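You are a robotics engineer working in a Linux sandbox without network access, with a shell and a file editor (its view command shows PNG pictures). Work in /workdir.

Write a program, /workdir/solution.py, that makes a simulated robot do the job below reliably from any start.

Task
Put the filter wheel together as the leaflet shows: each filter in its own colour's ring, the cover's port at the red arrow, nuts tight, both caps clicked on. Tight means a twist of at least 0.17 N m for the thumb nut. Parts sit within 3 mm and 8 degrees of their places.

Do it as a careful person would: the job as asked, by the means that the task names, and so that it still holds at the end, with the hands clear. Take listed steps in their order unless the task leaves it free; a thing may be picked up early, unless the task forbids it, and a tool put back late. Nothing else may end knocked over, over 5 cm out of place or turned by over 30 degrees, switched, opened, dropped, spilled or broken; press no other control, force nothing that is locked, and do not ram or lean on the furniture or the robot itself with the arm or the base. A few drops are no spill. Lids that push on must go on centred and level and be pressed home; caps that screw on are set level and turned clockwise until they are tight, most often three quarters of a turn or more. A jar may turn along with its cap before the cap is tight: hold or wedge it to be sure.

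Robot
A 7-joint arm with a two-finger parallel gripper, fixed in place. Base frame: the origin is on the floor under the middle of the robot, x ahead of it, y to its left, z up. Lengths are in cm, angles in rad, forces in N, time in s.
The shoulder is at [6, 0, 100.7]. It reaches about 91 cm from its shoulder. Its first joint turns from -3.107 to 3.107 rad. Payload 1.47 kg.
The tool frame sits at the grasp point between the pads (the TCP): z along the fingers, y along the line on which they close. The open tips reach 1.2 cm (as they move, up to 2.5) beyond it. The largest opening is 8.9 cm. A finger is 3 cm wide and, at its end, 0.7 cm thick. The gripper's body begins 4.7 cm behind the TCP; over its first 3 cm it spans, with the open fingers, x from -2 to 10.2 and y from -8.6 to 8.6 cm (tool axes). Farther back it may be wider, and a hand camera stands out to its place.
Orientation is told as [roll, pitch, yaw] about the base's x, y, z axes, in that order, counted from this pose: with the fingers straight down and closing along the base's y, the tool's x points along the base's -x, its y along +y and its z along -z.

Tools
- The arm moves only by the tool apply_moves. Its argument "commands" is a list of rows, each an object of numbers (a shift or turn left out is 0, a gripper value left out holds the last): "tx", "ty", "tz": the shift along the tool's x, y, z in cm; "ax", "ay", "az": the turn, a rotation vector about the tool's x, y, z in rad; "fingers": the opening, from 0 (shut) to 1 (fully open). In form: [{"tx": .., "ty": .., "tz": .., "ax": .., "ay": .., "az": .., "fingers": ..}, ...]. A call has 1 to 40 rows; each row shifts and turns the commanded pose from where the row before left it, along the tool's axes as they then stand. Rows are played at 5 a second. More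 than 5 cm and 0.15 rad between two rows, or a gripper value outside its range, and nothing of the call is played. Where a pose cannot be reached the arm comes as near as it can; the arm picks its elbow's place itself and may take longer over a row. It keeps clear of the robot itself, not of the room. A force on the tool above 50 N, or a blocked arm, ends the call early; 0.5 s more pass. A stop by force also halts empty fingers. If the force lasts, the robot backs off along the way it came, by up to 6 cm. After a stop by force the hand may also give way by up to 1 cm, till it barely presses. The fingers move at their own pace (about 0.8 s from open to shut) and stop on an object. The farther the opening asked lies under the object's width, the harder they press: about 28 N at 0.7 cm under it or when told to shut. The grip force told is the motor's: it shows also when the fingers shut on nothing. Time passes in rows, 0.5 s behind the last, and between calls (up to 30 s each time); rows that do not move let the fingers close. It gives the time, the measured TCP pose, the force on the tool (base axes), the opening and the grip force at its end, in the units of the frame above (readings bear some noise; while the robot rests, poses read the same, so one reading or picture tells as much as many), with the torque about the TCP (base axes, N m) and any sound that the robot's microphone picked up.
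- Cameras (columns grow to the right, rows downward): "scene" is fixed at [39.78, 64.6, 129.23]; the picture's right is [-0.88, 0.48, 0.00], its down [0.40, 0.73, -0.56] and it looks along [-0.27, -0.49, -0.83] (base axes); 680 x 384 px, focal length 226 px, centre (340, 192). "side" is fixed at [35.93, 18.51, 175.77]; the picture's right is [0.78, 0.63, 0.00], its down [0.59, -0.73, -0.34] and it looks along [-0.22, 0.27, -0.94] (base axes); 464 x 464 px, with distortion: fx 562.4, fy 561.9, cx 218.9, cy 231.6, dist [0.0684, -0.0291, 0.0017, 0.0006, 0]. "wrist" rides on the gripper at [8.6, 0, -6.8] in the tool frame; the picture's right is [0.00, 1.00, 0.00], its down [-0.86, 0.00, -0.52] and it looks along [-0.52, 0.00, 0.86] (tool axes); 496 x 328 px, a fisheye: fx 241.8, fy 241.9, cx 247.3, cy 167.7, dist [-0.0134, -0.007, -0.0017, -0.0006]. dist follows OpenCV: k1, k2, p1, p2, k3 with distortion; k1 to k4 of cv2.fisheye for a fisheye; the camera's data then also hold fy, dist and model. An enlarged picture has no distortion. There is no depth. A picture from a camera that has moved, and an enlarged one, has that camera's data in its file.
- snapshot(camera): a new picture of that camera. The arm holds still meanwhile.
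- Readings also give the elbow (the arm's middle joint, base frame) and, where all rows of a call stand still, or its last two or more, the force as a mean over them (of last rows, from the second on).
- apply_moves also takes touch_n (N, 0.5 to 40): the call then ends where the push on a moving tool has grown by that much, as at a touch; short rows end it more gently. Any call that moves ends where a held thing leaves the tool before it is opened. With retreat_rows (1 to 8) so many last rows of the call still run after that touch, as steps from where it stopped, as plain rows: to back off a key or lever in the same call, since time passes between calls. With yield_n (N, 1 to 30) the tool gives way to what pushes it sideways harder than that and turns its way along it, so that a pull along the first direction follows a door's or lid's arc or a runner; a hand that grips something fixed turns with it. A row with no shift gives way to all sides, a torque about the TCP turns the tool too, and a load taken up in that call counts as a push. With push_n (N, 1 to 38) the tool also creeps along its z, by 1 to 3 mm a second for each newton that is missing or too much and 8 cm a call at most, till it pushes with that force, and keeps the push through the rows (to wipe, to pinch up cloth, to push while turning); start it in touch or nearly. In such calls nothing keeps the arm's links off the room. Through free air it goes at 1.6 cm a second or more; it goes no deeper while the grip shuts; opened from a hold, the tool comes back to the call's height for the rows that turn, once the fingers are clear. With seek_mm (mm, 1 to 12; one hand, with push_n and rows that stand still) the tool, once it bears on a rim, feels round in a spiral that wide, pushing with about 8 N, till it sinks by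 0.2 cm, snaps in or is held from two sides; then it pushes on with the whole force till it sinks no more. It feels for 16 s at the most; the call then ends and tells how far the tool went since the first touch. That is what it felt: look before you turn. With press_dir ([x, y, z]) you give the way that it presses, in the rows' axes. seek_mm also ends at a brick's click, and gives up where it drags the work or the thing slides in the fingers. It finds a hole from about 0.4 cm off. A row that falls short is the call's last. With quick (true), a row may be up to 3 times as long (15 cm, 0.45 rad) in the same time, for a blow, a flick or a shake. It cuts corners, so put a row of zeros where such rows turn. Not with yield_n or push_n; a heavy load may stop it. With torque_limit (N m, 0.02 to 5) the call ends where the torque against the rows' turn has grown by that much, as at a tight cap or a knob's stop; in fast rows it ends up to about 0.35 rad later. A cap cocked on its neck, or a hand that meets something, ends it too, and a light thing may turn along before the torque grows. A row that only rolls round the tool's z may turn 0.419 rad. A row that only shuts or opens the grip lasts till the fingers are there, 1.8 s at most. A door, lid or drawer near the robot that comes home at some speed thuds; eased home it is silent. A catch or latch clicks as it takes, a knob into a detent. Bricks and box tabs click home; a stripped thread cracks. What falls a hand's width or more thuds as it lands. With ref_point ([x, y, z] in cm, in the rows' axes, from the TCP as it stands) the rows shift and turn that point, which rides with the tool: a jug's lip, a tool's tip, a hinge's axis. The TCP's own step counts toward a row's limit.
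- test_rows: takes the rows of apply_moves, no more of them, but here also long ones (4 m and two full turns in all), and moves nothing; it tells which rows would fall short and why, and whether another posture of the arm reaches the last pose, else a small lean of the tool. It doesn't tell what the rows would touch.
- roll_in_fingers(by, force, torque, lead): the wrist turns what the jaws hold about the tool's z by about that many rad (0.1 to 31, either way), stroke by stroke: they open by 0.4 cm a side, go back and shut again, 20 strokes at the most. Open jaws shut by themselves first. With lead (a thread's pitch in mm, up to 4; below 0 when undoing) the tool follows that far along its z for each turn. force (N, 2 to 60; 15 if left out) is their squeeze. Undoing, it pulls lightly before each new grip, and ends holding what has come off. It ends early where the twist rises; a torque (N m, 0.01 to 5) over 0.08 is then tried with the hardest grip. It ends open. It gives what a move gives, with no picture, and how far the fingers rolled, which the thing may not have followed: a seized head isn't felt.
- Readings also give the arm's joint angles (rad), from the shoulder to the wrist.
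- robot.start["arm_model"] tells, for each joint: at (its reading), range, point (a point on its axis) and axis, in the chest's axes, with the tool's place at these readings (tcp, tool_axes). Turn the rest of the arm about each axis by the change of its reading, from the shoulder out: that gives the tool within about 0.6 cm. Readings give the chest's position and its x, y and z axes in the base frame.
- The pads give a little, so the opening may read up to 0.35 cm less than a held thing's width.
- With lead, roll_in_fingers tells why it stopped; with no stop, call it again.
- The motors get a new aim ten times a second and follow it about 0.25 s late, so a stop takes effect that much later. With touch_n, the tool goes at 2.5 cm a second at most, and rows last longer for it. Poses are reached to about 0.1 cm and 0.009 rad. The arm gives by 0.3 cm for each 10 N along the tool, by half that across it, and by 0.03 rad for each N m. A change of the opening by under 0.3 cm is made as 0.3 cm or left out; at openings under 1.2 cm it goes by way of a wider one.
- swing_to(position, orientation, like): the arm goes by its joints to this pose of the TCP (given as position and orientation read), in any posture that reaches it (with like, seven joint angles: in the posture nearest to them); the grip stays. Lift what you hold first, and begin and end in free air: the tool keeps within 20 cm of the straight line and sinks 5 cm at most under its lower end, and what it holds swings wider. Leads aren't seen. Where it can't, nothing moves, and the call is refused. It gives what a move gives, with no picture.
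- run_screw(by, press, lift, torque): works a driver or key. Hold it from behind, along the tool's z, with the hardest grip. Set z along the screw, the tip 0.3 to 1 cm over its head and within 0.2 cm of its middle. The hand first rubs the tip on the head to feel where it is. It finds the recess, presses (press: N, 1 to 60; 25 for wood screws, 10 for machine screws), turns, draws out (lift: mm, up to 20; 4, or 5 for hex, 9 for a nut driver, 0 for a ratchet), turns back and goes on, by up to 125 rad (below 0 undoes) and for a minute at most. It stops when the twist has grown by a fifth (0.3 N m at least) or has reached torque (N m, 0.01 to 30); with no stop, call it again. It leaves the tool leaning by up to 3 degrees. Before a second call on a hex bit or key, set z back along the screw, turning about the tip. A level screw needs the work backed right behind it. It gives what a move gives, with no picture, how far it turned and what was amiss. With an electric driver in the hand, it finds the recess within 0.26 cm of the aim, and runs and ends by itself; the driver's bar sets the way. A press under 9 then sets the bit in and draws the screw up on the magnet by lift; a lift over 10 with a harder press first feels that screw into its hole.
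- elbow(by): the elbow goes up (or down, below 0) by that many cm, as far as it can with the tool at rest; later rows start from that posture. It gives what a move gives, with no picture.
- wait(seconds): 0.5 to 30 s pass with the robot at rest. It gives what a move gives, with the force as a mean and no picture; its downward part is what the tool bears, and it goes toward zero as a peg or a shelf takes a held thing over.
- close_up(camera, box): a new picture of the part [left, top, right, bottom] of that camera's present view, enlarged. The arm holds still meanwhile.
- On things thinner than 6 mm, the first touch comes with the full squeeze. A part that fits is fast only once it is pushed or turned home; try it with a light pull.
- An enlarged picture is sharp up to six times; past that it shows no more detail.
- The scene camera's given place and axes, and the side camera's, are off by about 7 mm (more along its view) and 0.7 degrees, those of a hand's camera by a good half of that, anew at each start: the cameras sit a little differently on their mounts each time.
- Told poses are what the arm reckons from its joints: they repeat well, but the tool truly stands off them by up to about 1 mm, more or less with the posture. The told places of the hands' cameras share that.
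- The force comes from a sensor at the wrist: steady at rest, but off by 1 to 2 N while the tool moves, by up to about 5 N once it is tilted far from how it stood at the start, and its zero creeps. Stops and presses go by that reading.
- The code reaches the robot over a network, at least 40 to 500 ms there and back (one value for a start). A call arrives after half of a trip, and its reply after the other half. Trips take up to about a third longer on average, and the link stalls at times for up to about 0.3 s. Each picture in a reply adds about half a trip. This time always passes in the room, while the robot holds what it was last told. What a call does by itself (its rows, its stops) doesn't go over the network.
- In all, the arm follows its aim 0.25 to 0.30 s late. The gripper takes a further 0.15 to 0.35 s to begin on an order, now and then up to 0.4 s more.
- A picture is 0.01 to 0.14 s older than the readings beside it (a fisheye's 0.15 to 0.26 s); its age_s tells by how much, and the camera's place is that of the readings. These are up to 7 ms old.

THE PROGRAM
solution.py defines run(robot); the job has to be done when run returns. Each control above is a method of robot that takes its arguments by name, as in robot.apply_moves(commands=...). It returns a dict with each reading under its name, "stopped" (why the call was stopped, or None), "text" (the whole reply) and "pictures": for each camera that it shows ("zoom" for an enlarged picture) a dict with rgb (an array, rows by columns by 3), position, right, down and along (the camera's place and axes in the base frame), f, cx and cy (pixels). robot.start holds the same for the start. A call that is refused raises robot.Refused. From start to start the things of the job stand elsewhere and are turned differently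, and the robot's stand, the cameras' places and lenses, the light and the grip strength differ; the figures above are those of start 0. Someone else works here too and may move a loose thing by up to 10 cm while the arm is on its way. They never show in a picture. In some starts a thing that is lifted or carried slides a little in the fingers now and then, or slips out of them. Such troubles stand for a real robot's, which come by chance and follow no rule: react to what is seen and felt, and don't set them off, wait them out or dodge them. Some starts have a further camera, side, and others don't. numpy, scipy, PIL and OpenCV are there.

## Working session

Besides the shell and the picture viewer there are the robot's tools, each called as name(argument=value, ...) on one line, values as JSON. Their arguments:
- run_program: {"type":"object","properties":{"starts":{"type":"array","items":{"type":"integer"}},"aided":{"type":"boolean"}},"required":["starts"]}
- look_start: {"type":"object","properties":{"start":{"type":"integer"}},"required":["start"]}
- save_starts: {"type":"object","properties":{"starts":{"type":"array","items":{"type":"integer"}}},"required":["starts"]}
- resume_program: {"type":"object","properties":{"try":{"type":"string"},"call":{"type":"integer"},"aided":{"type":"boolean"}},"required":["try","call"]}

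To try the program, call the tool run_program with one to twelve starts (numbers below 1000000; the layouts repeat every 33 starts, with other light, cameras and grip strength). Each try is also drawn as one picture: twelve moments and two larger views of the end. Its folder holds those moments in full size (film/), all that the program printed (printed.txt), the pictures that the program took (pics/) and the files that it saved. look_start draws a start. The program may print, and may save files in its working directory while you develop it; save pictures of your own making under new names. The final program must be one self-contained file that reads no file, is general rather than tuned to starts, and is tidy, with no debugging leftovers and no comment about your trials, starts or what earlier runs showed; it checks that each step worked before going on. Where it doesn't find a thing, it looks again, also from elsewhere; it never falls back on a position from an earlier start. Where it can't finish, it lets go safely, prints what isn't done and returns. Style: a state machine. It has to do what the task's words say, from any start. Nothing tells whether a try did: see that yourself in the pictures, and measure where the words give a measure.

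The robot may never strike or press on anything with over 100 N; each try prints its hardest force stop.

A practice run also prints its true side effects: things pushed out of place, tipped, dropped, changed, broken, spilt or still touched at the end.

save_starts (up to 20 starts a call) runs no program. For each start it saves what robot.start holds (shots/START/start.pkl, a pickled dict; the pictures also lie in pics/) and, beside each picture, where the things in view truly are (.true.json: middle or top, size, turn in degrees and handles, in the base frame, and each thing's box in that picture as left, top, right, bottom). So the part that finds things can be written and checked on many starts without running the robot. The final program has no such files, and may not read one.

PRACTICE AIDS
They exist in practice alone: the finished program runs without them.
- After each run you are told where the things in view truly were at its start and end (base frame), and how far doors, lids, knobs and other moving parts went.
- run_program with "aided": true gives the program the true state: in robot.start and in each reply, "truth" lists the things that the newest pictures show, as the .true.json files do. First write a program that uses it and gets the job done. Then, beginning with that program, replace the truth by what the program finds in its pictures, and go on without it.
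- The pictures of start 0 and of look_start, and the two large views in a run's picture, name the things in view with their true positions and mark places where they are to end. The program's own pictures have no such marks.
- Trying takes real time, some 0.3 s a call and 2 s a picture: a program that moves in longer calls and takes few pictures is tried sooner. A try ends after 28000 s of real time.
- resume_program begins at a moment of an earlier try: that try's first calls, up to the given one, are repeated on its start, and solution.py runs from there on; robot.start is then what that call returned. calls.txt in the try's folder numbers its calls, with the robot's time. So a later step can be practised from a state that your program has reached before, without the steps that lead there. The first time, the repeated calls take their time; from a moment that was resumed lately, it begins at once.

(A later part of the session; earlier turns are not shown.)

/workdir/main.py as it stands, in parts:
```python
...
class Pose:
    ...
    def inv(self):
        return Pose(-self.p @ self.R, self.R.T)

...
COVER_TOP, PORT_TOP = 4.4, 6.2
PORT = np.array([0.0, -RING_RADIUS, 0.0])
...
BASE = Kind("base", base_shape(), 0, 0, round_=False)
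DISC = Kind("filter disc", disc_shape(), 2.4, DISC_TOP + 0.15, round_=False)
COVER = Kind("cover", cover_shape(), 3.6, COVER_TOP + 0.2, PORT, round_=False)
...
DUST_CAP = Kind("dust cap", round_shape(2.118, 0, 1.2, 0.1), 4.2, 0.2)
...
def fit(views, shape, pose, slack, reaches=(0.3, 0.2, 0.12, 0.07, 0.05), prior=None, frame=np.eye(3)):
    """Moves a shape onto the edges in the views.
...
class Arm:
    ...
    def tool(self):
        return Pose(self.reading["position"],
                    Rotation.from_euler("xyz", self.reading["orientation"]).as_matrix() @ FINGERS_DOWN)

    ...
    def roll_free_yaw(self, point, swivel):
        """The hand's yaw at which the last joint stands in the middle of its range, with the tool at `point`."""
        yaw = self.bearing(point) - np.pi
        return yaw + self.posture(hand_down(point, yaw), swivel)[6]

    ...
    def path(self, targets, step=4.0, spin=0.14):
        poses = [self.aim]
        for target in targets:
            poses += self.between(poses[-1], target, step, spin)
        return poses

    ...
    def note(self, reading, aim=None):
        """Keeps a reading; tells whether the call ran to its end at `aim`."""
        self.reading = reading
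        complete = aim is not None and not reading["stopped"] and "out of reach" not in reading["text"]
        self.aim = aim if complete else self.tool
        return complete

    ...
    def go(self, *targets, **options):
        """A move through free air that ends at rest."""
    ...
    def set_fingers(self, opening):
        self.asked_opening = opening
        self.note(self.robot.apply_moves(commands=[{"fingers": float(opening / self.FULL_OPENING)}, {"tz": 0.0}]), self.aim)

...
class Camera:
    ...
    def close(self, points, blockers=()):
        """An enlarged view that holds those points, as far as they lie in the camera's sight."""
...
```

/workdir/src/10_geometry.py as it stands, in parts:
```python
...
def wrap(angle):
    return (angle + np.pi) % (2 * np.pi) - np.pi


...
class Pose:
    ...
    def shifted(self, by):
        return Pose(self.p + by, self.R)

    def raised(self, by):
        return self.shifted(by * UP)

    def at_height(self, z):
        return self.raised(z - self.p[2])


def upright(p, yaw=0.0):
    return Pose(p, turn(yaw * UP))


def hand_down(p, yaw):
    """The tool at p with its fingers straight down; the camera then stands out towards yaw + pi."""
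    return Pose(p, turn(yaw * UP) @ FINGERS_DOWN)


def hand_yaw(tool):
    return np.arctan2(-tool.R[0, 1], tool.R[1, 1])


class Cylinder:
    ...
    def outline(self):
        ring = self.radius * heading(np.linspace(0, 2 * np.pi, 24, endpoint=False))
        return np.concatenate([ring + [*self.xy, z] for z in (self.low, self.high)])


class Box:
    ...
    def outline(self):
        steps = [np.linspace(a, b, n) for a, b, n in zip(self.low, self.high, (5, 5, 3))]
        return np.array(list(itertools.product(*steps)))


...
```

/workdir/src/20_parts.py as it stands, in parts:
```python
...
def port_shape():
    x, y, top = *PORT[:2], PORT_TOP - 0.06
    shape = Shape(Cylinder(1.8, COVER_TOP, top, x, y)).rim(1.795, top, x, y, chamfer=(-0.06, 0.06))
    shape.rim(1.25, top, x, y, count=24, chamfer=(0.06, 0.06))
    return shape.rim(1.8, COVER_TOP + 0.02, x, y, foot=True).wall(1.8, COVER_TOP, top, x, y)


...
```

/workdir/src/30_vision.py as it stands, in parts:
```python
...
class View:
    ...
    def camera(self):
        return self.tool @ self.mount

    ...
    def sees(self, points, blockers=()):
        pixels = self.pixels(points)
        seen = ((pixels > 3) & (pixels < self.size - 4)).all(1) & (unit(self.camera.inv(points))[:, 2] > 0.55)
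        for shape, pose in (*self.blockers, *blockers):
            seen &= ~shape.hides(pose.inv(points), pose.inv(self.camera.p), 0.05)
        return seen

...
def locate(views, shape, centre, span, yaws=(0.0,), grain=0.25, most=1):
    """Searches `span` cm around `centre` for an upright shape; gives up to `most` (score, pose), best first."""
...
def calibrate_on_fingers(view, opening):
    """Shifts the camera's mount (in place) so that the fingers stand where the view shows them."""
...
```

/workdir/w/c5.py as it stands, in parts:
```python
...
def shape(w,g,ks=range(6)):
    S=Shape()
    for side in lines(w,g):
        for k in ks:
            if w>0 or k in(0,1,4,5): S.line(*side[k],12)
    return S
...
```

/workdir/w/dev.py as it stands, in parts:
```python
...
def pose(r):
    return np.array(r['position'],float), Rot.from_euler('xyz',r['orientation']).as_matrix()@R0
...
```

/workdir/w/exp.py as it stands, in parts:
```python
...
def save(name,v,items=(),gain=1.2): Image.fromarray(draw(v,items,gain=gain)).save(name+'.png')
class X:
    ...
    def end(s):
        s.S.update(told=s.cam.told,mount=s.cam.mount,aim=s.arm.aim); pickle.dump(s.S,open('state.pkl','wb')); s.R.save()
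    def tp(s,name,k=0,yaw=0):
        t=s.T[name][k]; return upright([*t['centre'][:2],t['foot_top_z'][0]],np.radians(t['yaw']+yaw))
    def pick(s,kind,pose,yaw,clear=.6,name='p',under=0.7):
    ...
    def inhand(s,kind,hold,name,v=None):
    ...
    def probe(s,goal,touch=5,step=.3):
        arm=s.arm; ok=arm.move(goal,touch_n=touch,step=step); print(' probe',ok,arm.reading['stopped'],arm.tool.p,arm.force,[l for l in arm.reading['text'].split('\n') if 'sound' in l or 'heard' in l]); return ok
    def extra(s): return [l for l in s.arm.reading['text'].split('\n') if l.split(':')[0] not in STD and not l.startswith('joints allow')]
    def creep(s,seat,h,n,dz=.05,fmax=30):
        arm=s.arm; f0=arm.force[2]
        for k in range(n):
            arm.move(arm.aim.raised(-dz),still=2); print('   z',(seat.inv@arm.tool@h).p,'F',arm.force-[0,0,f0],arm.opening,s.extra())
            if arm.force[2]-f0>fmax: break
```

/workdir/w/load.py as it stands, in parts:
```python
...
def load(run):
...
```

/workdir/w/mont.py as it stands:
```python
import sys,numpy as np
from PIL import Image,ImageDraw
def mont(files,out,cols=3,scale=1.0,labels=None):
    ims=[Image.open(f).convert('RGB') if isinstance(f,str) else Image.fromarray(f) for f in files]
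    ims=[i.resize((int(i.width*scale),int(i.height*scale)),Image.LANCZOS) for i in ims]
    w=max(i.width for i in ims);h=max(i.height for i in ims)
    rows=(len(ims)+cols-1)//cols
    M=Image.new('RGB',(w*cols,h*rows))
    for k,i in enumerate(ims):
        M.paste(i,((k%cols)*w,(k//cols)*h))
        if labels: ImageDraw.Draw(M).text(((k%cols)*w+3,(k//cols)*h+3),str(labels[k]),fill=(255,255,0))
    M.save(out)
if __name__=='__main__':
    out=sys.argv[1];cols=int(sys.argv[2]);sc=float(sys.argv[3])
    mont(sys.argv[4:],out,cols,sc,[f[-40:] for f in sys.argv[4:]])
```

View /workdir/w/a.png

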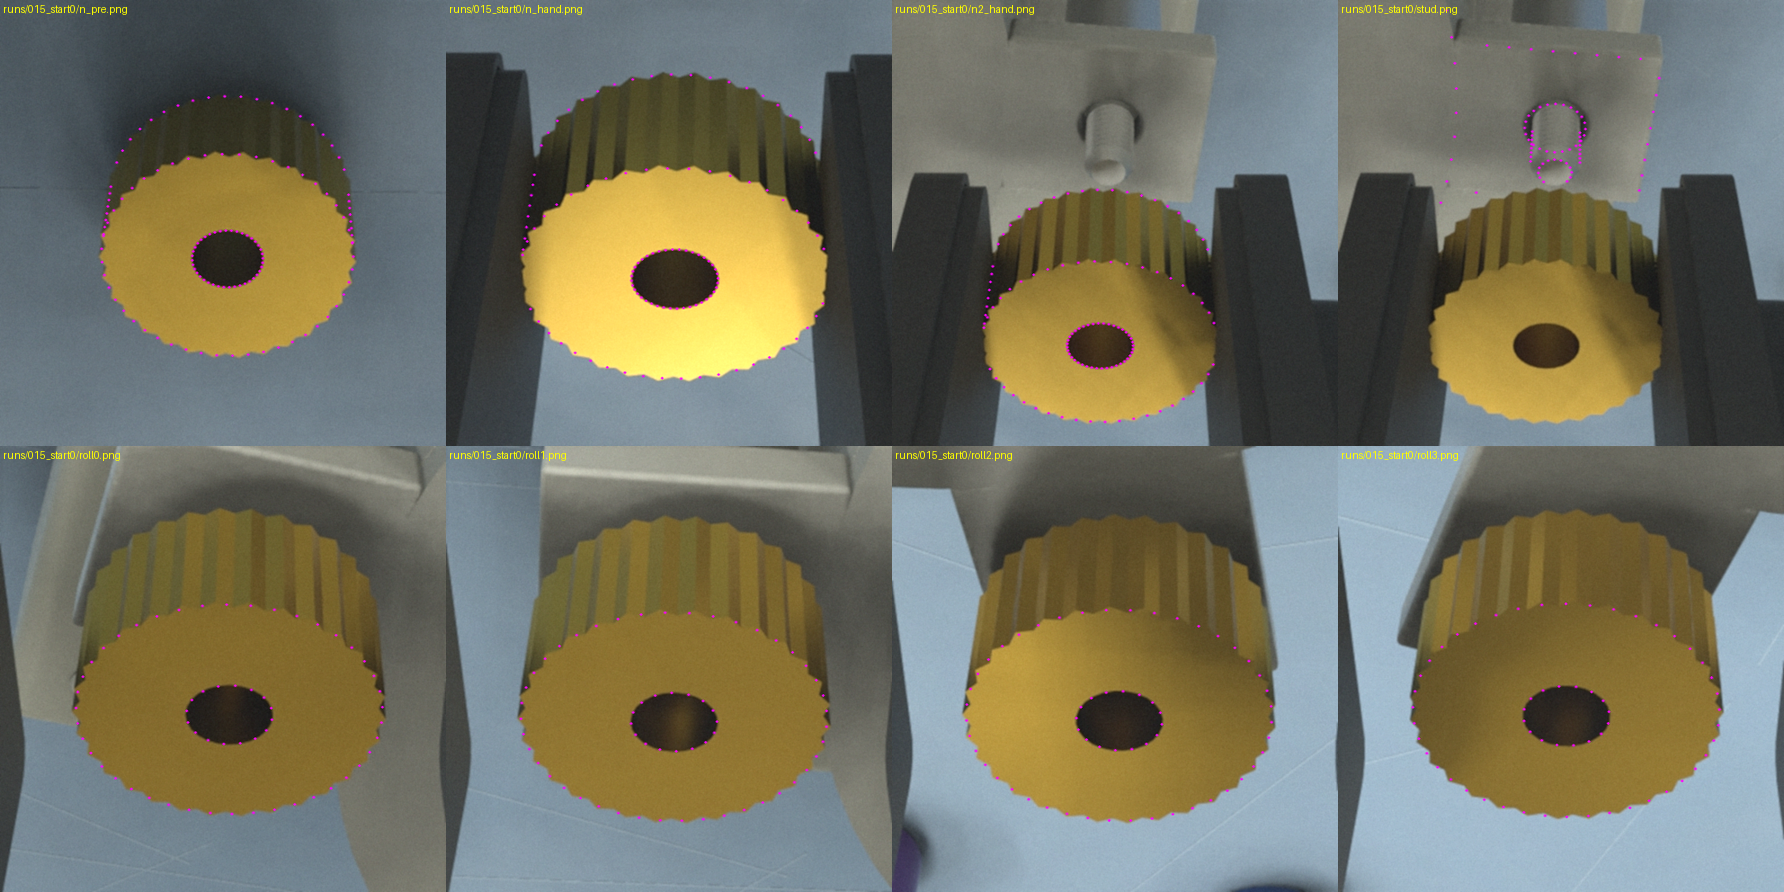

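```bash
cd /workdir; for d in runs/009_*; do stat -c '%n %w %y' $d/trace.txt; done; grep -o '([0-9.]*s)$' runs/009_start28/trace.txt | tr -d '(s)' | paste -sd+ | bc; tail -3 runs/015_start0/calls.txt
cat > solution.py <<'E'
import sys; sys.path[:0]=['/workdir','/workdir/w']
from exp import *
def run(robot):
    x=X(robot,'015_start0'); arm,cam=x.arm,x.cam; arm.aim=arm.tool
    try:
        b=x.S['base'].at_height(74.06); cv=x.S['cover']; seat=x.S['seat']
        t=hand_down(np.r_[seat.p[:2],arm.tool.p[2]],hand_yaw(arm.tool)); arm.go(t)
        arm.set_fingers(0); print(arm.opening,arm.reading['grasp_force'],arm.reading['torque'])
        for k in range(10):
            r=x.R.apply_moves(commands=[{'az':.04},{'az':0},{'az':0}]); arm.note(r); print(round(hand_yaw(arm.tool)-hand_yaw(t),3),r['torque'],arm.force,x.extra())
        arm.set_fingers(3.6); arm.go(arm.tool.raised(5))
        c=x.tp('dust cap').at_height(74.07)
        y0=arm.roll_free_yaw(c.p,.5)
        h=x.pick(DUST_CAP,c,y0,name='d')
        seat=cv@upright(PORT+[0,0,PORT_TOP]); y0=arm.roll_free_yaw(seat.p,.5)
        t=hand_down((0,0,0),y0); t=t.shifted(seat.p-(t@h).p)
        arm.go(arm.tool.at_height(92),t.at_height(92),t.raised(1.5))
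        v=cam.close(np.r_[(arm.tool@h)(DUST_CAP.shape.outline()),cv(port_shape().outline())]); h=x.inhand(DUST_CAP,h,'d2',v)
        v.blockers.append((DUST_CAP.shape,v.tool@h)); f=fit([v],COVER.shape,cv,(1,1,.05,0,0,0)); print('cover',f.pose.p,cv.p,f.support,f.count); save('port',v,[(COVER.shape,f.pose)])
        seat=f.pose@upright(PORT+[0,0,PORT_TOP]); t=t.shifted(seat.p-(t@h).p)
        arm.go(t.raised(.25))
        x.probe(t.raised(-1.3),touch=3,step=.1); print((seat.inv@arm.tool@h).p)
        x.creep(seat,h,16,.08,20)
        arm.set_fingers(5.4); arm.go(arm.tool.raised(4))
        v=cam.close(seat(DUST_CAP.shape.outline())); f=max((fit([v],DUST_CAP.shape,seat.raised(z),(.03,.03,1,0,0,0),(.15,.1,.05)) for z in np.arange(-1.2,.2,.15)),key=lambda f:f.support); print('placed',(seat.inv@f.pose).p,f.support); save('placed',v,[(DUST_CAP.shape,f.pose)])
    finally: x.end()
E
```

```text
runs/009_start21/trace.txt 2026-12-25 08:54:17.909459205 +0000 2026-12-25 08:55:53.509462500 +0000
runs/009_start22/trace.txt 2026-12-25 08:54:44.505460122 +0000 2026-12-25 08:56:09.429463049 +0000
runs/009_start24/trace.txt 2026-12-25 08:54:17.921459206 +0000 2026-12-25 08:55:56.333462598 +0000
runs/009_start26/trace.txt 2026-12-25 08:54:17.913459206 +0000 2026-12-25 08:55:49.181462351 +0000
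runs/009_start28/trace.txt 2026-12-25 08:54:17.949459207 +0000 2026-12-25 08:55:59.769462716 +0000
runs/009_start9/trace.txt 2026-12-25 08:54:45.145460144 +0000 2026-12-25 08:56:02.957462826 +0000
166 448.1 s roll_in_fingers
167 449.3 s apply_moves
168 449.4 s close_upbash: bc: command not found
```

resume_program(try="runs/015_start0", call=168)

```text
start 0: the program ran to its end; ended at 512 s after 44 calls; force stops 0; side effects: none; picture: runs/016_start0/film.png
truly, at the start (base frame, cm): filter wheel base middle [13.7, 43.4, 78.6], turned 1.0 degrees; filter disc middle [-14.8, 36.6, 75.0], turned -89.0 degrees; camera filter middle [32.7, 42.2, 74.7], turned -4.0 degrees; camera filter middle [30.7, 33.2, 74.7], turned 74.0 degrees; camera filter middle [53.5, 38.9, 74.7], turned 174.0 degrees; camera filter middle [39.7, 43.4, 74.7], turned 20.0 degrees; camera filter middle [36.2, 35.7, 74.7], turned -112.0 degrees; camera filter middle [17.6, 30.5, 74.7], turned 109.0 degrees; wheel cover middle [-8.7, 54.6, 77.1], turned 1.0 degrees; shaft cap middle [31.6, 50.6, 74.6], turned -60.0 degrees; thumb nut middle [35.9, 49.5, 74.7], turned -7.0 degrees; thumb nut middle [42.8, 57.8, 74.7], turned 2.0 degrees; dust cap middle [28.3, 57.7, 74.6], turned -79.0 degrees
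truly, at the end (base frame, cm): filter wheel base middle [13.7, 43.4, 78.6], turned 1.0 degrees; camera filter middle [30.7, 33.2, 74.7], turned 74.0 degrees; camera filter middle [53.5, 38.9, 74.7], turned 174.0 degrees; camera filter middle [39.7, 43.4, 74.7], turned 20.0 degrees; camera filter middle [36.2, 35.7, 74.7], turned -112.0 degrees; camera filter middle [17.6, 30.5, 74.7], turned 109.0 degrees; wheel cover middle [13.7, 43.4, 81.1], turned 1.0 degrees; thumb nut middle [22.2, 43.5, 83.1], turned -20.0 degrees; thumb nut middle [42.8, 57.8, 74.7], turned 2.0 degrees; dust cap middle [13.8, 38.9, 83.8], turned -63.0 degrees; leaflet middle [4.8, 77.8, 87.3], turned 12.0 degrees
2.36 27.6 [-0.13, -0.08, 0.08]
-0.033 [-0.01, 0.02, 0.17] [0.05 0.17 0.09] []
-0.073 [0.01, 0.03, 0.14] [-0.08  0.36 -0.01] []
-0.113 [0.03, 0.03, 0.11] [-0.22  0.33 -0.1 ] []
-0.155 [-0.04, 0.01, 0.15] [-0.23  0.2   0.03] []
-0.192 [-0.1, -0.03, 0.16] [-0.15  0.13 -0.03] []
-0.239 [-0.04, -0.02, 0.1] [-0.1   0.16 -0.19] []
-0.273 [-0.07, -0.01, 0.1] [-0.31  0.27 -0.24] []
-0.319 [-0.07, 0.0, 0.04] [-0.35  0.41 -0.25] []
-0.357 [0.0, 0.01, 0.02] [-0.21  0.32 -0.19] []
-0.396 [-0.11, -0.05, 0.06] [-0.4   0.21 -0.22] []
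d pre [28.326 57.632 74.09 ] -1.3788101090839917 0.98
 down True [0.024 0.048 0.087]
 grip 4.24 27.1 [-0.29  0.16 -0.24]
 lifted 4.24 [-0.38  0.08 -0.13] [-0.05, -0.03, 0.0]
 in hand [-0.058 -0.014  2.66 ] -> [-0.053 -0.     2.659] rot [ 0.    -0.001 -0.   ] 0.87 70
 in hand [-0.053 -0.     2.659] -> [-0.054  0.001  2.658] rot [-0.    -0.001 -0.   ] 0.8 70
cover [13.723 43.355 78.062] [13.719 43.421 78.119] 0.9375 80
 probe False stopped in row 13: the force on the tool changed by as much as was asked; the commanded pose now lies on the row's line, as far along as the tool got [13.76 38.97 86.12] [-0.3  0.3  0. ] []
[ 0.017  0.063 -0.797]
   z [ 0.031  0.09  -0.807] F [-0.18  0.1   1.93] 4.24 []
   z [ 0.026  0.098 -0.817] F [-0.44 -0.82  4.44] 4.24 []
   z [ 0.031  0.11  -0.817] F [-0.4  -0.98  4.73] 4.24 []
   z [ 0.027  0.113 -0.817] F [-0.7  -2.27  7.2 ] 4.24 []
   z [ 0.033  0.111 -0.827] F [-0.25 -1.84  8.69] 4.24 []
   z [ 0.007  0.043 -0.947] F [-0.87 -3.97 10.23] 4.24 ['heard: snap']
   z [ 0.007  0.043 -0.947] F [-0.89 -3.7   9.9 ] 4.24 []
   z [ 0.007  0.043 -0.947] F [-1.16 -4.9  12.32] 4.24 []
   z [ 0.007  0.043 -0.947] F [-1.51 -6.11 14.71] 4.24 []
   z [-0.003  0.053 -0.977] F [-1.79 -6.88 16.35] 4.24 []
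   z [ 0.002  0.065 -0.997] F [-1.8  -6.93 16.48] 4.24 []
   z [-0.01   0.094 -1.097] F [-2.01 -6.63 16.51] 4.24 []
   z [-0.01   0.094 -1.097] F [-2.   -6.57 16.5 ] 4.24 []
   z [-0.014  0.118 -1.177] F [-3.62 -6.1  16.8 ] 4.24 []
   z [-0.062  0.155 -1.248] F [-2.79 -4.89 17.09] 4.24 []
   z [-0.022  0.154 -1.318] F [-2.84 -4.78 17.13] 4.24 []
placed [ 0.003  0.062 -0.933] 0.935064935064935
```

```bash
cd /workdir; grep roll_in runs/015_start0/calls.txt
cat > solution.py <<'E'
import sys; sys.path[:0]=['/workdir','/workdir/w']
from exp import *
def run(robot):
    x=X(robot,'015_start0'); arm,cam=x.arm,x.cam; arm.aim=arm.tool
    def yaw():
        r=x.R.snapshot(camera='wrist'); return [(t['centre'],t['yaw']) for t in r['truth'] if (t['name']=='thumb nut' and t['centre'][2]>80) or 'base' in t['name']]
    try:
        print(yaw())
        for tq in (0.12,0.17,0.21,0.25,0.25,0.3,0.4,0.6):
            r=x.R.roll_in_fingers(by=6,force=15,torque=tq,lead=1); arm.note(r); print(tq,r['position'],r['time_s'],x.extra(),yaw())
    finally: x.R.save()
E
```

```text
157 322.3 s roll_in_fingers
160 387.6 s roll_in_fingers
163 432.5 s roll_in_fingers
166 448.1 s roll_in_fingers
```

resume_program(try="runs/015_start0", call=162, aided=true)

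```text
start 0: the program ran to its end; ended at 572 s after 17 calls; force stops 0; side effects: none; picture: runs/017_start0/film.png
truly, at the start (base frame, cm): filter wheel base middle [13.7, 43.4, 78.6], turned 1.0 degrees; filter disc middle [-14.8, 36.6, 75.0], turned -89.0 degrees; camera filter middle [32.7, 42.2, 74.7], turned -4.0 degrees; camera filter middle [30.7, 33.2, 74.7], turned 74.0 degrees; camera filter middle [53.5, 38.9, 74.7], turned 174.0 degrees; camera filter middle [39.7, 43.4, 74.7], turned 20.0 degrees; camera filter middle [36.2, 35.7, 74.7], turned -112.0 degrees; camera filter middle [17.6, 30.5, 74.7], turned 109.0 degrees; wheel cover middle [-8.7, 54.6, 77.1], turned 1.0 degrees; shaft cap middle [31.6, 50.6, 74.6], turned -60.0 degrees; thumb nut middle [35.9, 49.5, 74.7], turned -7.0 degrees; thumb nut middle [42.8, 57.8, 74.7], turned 2.0 degrees; dust cap middle [28.3, 57.7, 74.6], turned -79.0 degrees
truly, at the end (base frame, cm): filter wheel base middle [13.7, 43.4, 78.6], turned 1.0 degrees; camera filter middle [30.7, 33.2, 74.7], turned 74.0 degrees; camera filter middle [53.5, 38.9, 74.7], turned 174.0 degrees; camera filter middle [39.7, 43.4, 74.7], turned 20.0 degrees; camera filter middle [36.2, 35.7, 74.7], turned -112.0 degrees; camera filter middle [17.6, 30.5, 74.7], turned 109.0 degrees; wheel cover middle [13.7, 43.4, 81.1], turned 1.0 degrees; thumb nut middle [22.2, 43.5, 83.1], turned -21.0 degrees; thumb nut middle [42.8, 57.8, 74.7], turned 2.0 degrees; dust cap middle [28.3, 57.7, 74.6], turned -79.0 degrees; leaflet middle [4.8, 77.8, 87.3], turned 12.0 degrees
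[([13.7, 43.4, 78.6], 1.0), ([22.2, 43.5, 83.1], -176.0)]
0.12 [22.19, 43.54, 85.29] 423.4 ['fingers rolled: 3.386', 'strokes: 4', 'stopped: the twist at the wrist rose to the torque asked for'] [([13.7, 43.4, 78.6], 1.0), ([22.2, 43.5, 83.1], -2.0)]
0.17 [22.19, 43.55, 85.29] 435.6 ['fingers rolled: 0.017', 'strokes: 2', 'stopped: the twist at the wrist rose to the torque asked for'] [([13.7, 43.4, 78.6], 1.0), ([22.2, 43.5, 83.1], -12.0)]
0.21 [22.21, 43.58, 85.3] 447.6 ['fingers rolled: 0.017', 'strokes: 2', 'stopped: the twist at the wrist rose to the torque asked for'] [([13.7, 43.4, 78.6], 1.0), ([22.2, 43.5, 83.1], -16.0)]
0.25 [22.23, 43.61, 85.28] 459.2 ['fingers rolled: 0.017', 'strokes: 2', 'stopped: the twist at the wrist rose to the torque asked for'] [([13.7, 43.4, 78.6], 1.0), ([22.2, 43.5, 83.1], -16.0)]
0.25 [22.25, 43.62, 85.28] 471.3 ['fingers rolled: 0.017', 'strokes: 2', 'stopped: the twist at the wrist rose to the torque asked for'] [([13.7, 43.4, 78.6], 1.0), ([22.2, 43.5, 83.1], -16.0)]
0.3 [22.13, 43.47, 85.25] 498.7 ['fingers rolled: 3.054', 'strokes: 4', 'stopped: the twist at the wrist rose to the torque asked for'] [([13.7, 43.4, 78.6], 1.0), ([22.2, 43.5, 83.1], -18.0)]
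0.4 [22.16, 43.52, 85.23] 530.7 ['fingers rolled: 6.004', 'strokes: 4'] [([13.7, 43.4, 78.6], 1.0), ([22.2, 43.5, 83.1], -20.0)]
0.6 [22.17, 43.5, 85.1] 572.3 ['fingers rolled: 6.004', 'strokes: 6'] [([13.7, 43.4, 78.6], 1.0), ([22.2, 43.5, 83.1], -21.0)]
```

```bash
cd /workdir
cat > w/s1.py <<'E'
import sys; sys.path.insert(0,'/workdir/w')
from load import *
import time
def prep(s):
    st,told,mount,V,L=load(f'009_start{s}')
    v=[v for v in V if v.kind=='close_up'][0]; calibrate_on_fingers(v,v.opening)
    T={}
    for t in st['truth']+[t for v in V for t in (v.truth or [])]:
        if not any(np.allclose(t['centre'],u['centre'],atol=.3) for u in T.get(t['name'],[])): T.setdefault(t['name'],[]).append(t)
    return [v for v in V if v.kind=='snapshot'],T
if __name__=='__main__':
  for s in (28,21,26,22,9,24):
    V,T=prep(s)
    for kind,name,yaws,grain in ((DISC,'filter disc',np.arange(6)*np.pi/18,.3),(COVER,'wheel cover',np.arange(60)*np.pi/30,.4),(BASE,'filter wheel base',np.arange(72)*np.pi/36,.4)):
        t0=time.time(); out=[]
        for v in V:
            c=np.r_[v.camera.p[:2],74]
            r=locate([v],kind.shape,c,30,yaws,grain,2)
            out.append(' '.join(f'{sc:.2f}{"*" if np.linalg.norm(p.p[:2]-T[name][0]["centre"][:2])<1.5 else " "}' for sc,p in r)+f'({np.degrees(wrap(r[0][1].yaw-np.radians(T[name][0]["yaw"]))):4.0f})')
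        print(s,kind.name[:6].ljust(6),' | '.join(out),round(time.time()-t0,1))
E
python3 w/s1.py
```

```text
28 filter 0.75* 0.34 (-116) | 0.20  0.20 (-136) | 0.22  0.22 (-136) | 0.20  0.20 (-136) 1.9
28 cover  0.74* 0.47 (  -1) | 0.38  0.37 (  -7) | 0.38  0.35 ( -49) | 0.34  0.34 (  89) 2.2
28 base   0.32  0.29 ( -33) | 0.50* 0.27*(   2) | 0.29  0.27 (  12) | 0.22  0.22 (  97) 7.7
21 filter 0.72* 0.31 (-179) | 0.18  0.18 (-169) | 0.20  0.19 ( 171) | 0.25  0.21 (-169) 1.7
21 cover  0.73* 0.46 (   1) | 0.38  0.38 (-131) | 0.39  0.35 (-119) | 0.33  0.33 (  67) 2.5
21 base   0.41* 0.30 (   1) | 0.49* 0.27 (   1) | 0.27  0.26*(-169) | 0.23  0.22 (-134) 8.3
26 filter 0.20  0.17 (  50) | 0.75* 0.37 (  60) | 0.83* 0.36 (  60) | 0.47* 0.24 (  60) 2.2
26 cover  0.26  0.23 ( -18) | 0.71* 0.41 (   0) | 0.75* 0.46 (   0) | 0.46  0.39 (  66) 1.8
26 base   0.20  0.16 ( 170) | 0.28  0.26 (  90) | 0.41* 0.32 (-180) | 0.54* 0.27 (  -0) 8.4
22 filter 0.63* 0.29 ( -60) | 0.81* 0.32 ( -60) | 0.30  0.24 ( -50) | 0.17  0.16 ( -50) 1.5
22 cover  0.54* 0.38 (   2) | 0.54* 0.42 (   2) | 0.38  0.37 (  98) | 0.33  0.33 ( -94) 2.1
22 base   0.31  0.25 ( 144) | 0.54* 0.35*(   4) | 0.55* 0.30 (  -1) | 0.21  0.21 (  84) 8.0
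9 filter 0.75* 0.32 (  58) | 0.19  0.18 (  98) | 0.22  0.21 (  58) | 0.22  0.19 (  58) 1.8
9 cover  0.73* 0.41 (  -2) | 0.35  0.35 (-146) | 0.35  0.35 ( -80) | 0.34  0.33 ( 130) 2.8
9 base   0.42* 0.28 (  -1) | 0.57* 0.34 (  -1) | 0.24  0.24 ( -91) | 0.24  0.22 (-131) 8.2
24 filter 0.61* 0.30 (-178) | 0.78* 0.32 (-178) | 0.20  0.18 (-178) | 0.19  0.17 (-148) 2.1
24 cover  0.37  0.36*(  69) | 0.64* 0.47 (  -3) | 0.37  0.37 ( -45) | 0.37  0.36 ( -39) 2.1
24 base   0.29  0.29 (   2) | 0.37  0.30*(  92) | 0.54* 0.31*(   2) | 0.49* 0.29*(   2) 10.0
```

```bash
cd /workdir; cat > w/s2.py <<'E'
from s1 import *
names={'camera filter':'F','shaft cap':'C','thumb nut':'N','dust cap':'D'}
for s in (28,21,26,22,9,24):
    V,T=prep(s)
    small=[(names[n],np.array(t['centre'][:2])) for n in names for t in T.get(n,[])]
    big=[(k.shape,upright([*T[n][0]['centre'][:2],74],np.radians(T[n][0]['yaw']))) for k,n in ((BASE,'filter wheel base'),(DISC,'filter disc'),(COVER,'wheel cover'))]
    if 'leaflet' in T: big.append((LEAFLET,upright([*T['leaflet'][0]['centre'][:2],74],np.radians(T['leaflet'][0]['yaw']))))
    print(s,len(small),'leaflet' in T)
    for v in V:
        v.blockers+=big; t0=time.time()
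        c=np.r_[v.camera.p[:2],74]; found=[]
        for kind in SMALL: found+=[(sc,p,kind) for sc,p in locate([v],kind.shape,c,30,(0.,),.17,14)]
        found.sort(key=lambda f:-f[0]); keep=[]
        for f in found:
            if all(np.linalg.norm(f[1].p-g[1].p)>2 for g in keep): keep.append(f)
        out=''
        for sc,p,kind in keep[:16]:
            near=[n for n,xy in small if np.linalg.norm(xy-p.p[:2])<1.2]
            out+=f' {sc:.2f}{kind.name[0]}{near[0] if near else "-"}'
        vis=[n for n,xy in small if v.sees(np.array([[*xy,75.]]))[0] and np.abs(xy-c[:2]).max()<30]
        print('  ',len(vis),out,round(time.time()-t0,1))
E
cd w; python3 s2.py
```

```text
28 10 True
   1  0.97d- 0.94d- 0.93s- 0.92dD 0.91s- 0.83s- 0.82s- 0.52f- 0.48s- 0.45s- 0.36s- 0.34d- 0.33s- 0.33s- 0.32s- 0.32fF 4.3
   8  0.95dD 0.95sF 0.94tN 0.87sC 0.85fF 0.74tN 0.72sF 0.61fF 0.51s- 0.32s- 0.29d- 0.28d- 0.28s- 0.18t- 0.18t- 4.4
   10  0.95sF 0.94fF 0.94sF 0.89fN 0.88sC 0.88fN 0.88sF 0.85fF 0.68dD 0.66fF 0.45d- 0.41f- 0.33f- 0.31t- 0.29t- 4.7
   2  0.93sF 0.83sF 0.43s- 0.40t- 0.39t- 0.36s- 0.35d- 0.35s- 0.35s- 0.35f- 0.33s- 0.33s- 0.33s- 0.33f- 0.33t- 0.33s- 4.0
21 10 True
   0  0.96d- 0.87d- 0.86s- 0.85s- 0.69d- 0.62d- 0.56f- 0.49s- 0.40s- 0.36s- 0.35s- 0.34s- 0.34s- 0.34s- 0.33f- 0.30f- 3.4
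   7  0.94dD 0.91sF 0.89sC 0.82fF 0.78sN 0.58fF 0.55fF 0.50s- 0.47fF 0.43s- 0.34s- 0.31fN 0.29d- 0.23t- 0.22t- 3.9
   9  0.96fF 0.96sF 0.92fF 0.86fN 0.86sF 0.85fN 0.84sC 0.83fF 0.49fF 0.41d- 0.37s- 0.35s- 0.34s- 0.34d- 0.32f- 0.30f- 4.1
   2  0.93sF 0.82fF 0.43s- 0.40s- 0.38s- 0.35f- 0.35s- 0.35s- 0.35d- 0.34f- 0.34s- 0.34s- 0.34s- 0.33s- 0.33f- 0.31t- 4.2
26 10 True
   0  0.48d- 0.47f- 0.42d- 0.39t- 0.36s- 0.36s- 0.36d- 0.35f- 0.34f- 0.33s- 0.33f- 0.33f- 0.32s- 0.32s- 0.31s- 0.31s- 4.5
   0  0.94d- 0.89d- 0.77f- 0.68d- 0.62d- 0.60f- 0.55s- 0.47s- 0.44f- 0.43s- 0.38s- 0.35s- 0.35s- 0.33s- 0.32d- 0.31f- 4.1
   4  0.96d- 0.94sF 0.90s- 0.89d- 0.88sF 0.88s- 0.85s- 0.83tN 0.81s- 0.80sC 0.50d- 0.43s- 0.38s- 0.30t- 4.2
   9  0.96d- 0.96sF 0.95dD 0.93sF 0.92sC 0.88s- 0.87sF 0.87fN 0.86fN 0.86s- 0.84sF 0.67fF 0.41d- 0.36s- 0.34s- 4.2
22 10 True
   0  0.94d- 0.88s- 0.85s- 0.83s- 0.45d- 0.45s- 0.45d- 0.44f- 0.41s- 0.39s- 0.39s- 0.38s- 0.34s- 0.34d- 0.34f- 0.33s- 3.9
   5  0.97d- 0.95sF 0.95dD 0.93d- 0.92s- 0.90s- 0.89tN 0.86sF 0.85s- 0.82s- 0.54d- 0.45s- 0.43sN 0.40d- 0.39d- 0.33s- 4.4
   8  0.97sF 0.90fF 0.89fN 0.88sF 0.86sF 0.83fN 0.82sC 0.63fF 0.42s- 0.38s- 0.37t- 0.36s- 0.36s- 0.35d- 0.33d- 0.32fF 4.5
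   1  0.87sF 0.43f- 0.42t- 0.39s- 0.37s- 0.37t- 0.35s- 0.34d- 0.34s- 0.31d- 0.31s- 0.31s- 0.31s- 0.30d- 0.30f- 0.30d- 4.3
9 10 True
   1  0.93dD 0.90d- 0.86f- 0.86s- 0.83s- 0.78d- 0.73s- 0.50d- 0.48d- 0.48f- 0.41d- 0.40d- 0.36s- 0.35s- 0.34s- 0.34s- 4.0
   9  0.95fF 0.95fF 0.94dD 0.91fF 0.90fN 0.89sC 0.50fN 0.49sF 0.43d- 0.42d- 0.41s- 0.38fF 0.38s- 0.32d- 0.31d- 0.31d- 3.6
   8  0.95sF 0.93sF 0.93fF 0.86fN 0.86fF 0.83fN 0.82fF 0.80sC 0.51d- 0.43fF 0.38f- 0.38f- 0.37s- 0.36s- 0.34d- 0.32s- 4.1
   1  0.85fF 0.75fF 0.73fF 0.42s- 0.42s- 0.39s- 0.38s- 0.36d- 0.36s- 0.36s- 0.34d- 0.34t- 0.33s- 0.32s- 0.32d- 0.31s- 3.5
24 10 True
   1  0.93d- 0.81sC 0.70f- 0.69s- 0.67d- 0.64f- 0.57d- 0.52f- 0.44s- 0.42s- 0.40s- 0.35s- 0.33f- 0.31f- 0.28t- 2.9
   4  0.98d- 0.96dD 0.90sC 0.90sF 0.90d- 0.89s- 0.88s- 0.85s- 0.83s- 0.64f- 0.63sF 0.53d- 0.51s- 0.51s- 0.36sF 3.0
   9  0.94sF 0.94dD 0.94fF 0.93sF 0.86fN 0.85fF 0.84fN 0.75sF 0.60fF 0.46d- 0.40f- 0.34s- 0.33s- 0.22t- 3.1
   2  0.90sF 0.84fF 0.42f- 0.40t- 0.39t- 0.34d- 0.33t- 0.33s- 0.33d- 0.32f- 0.31t- 0.31s- 0.31s- 0.31s- 0.31f- 0.30f- 3.7
```

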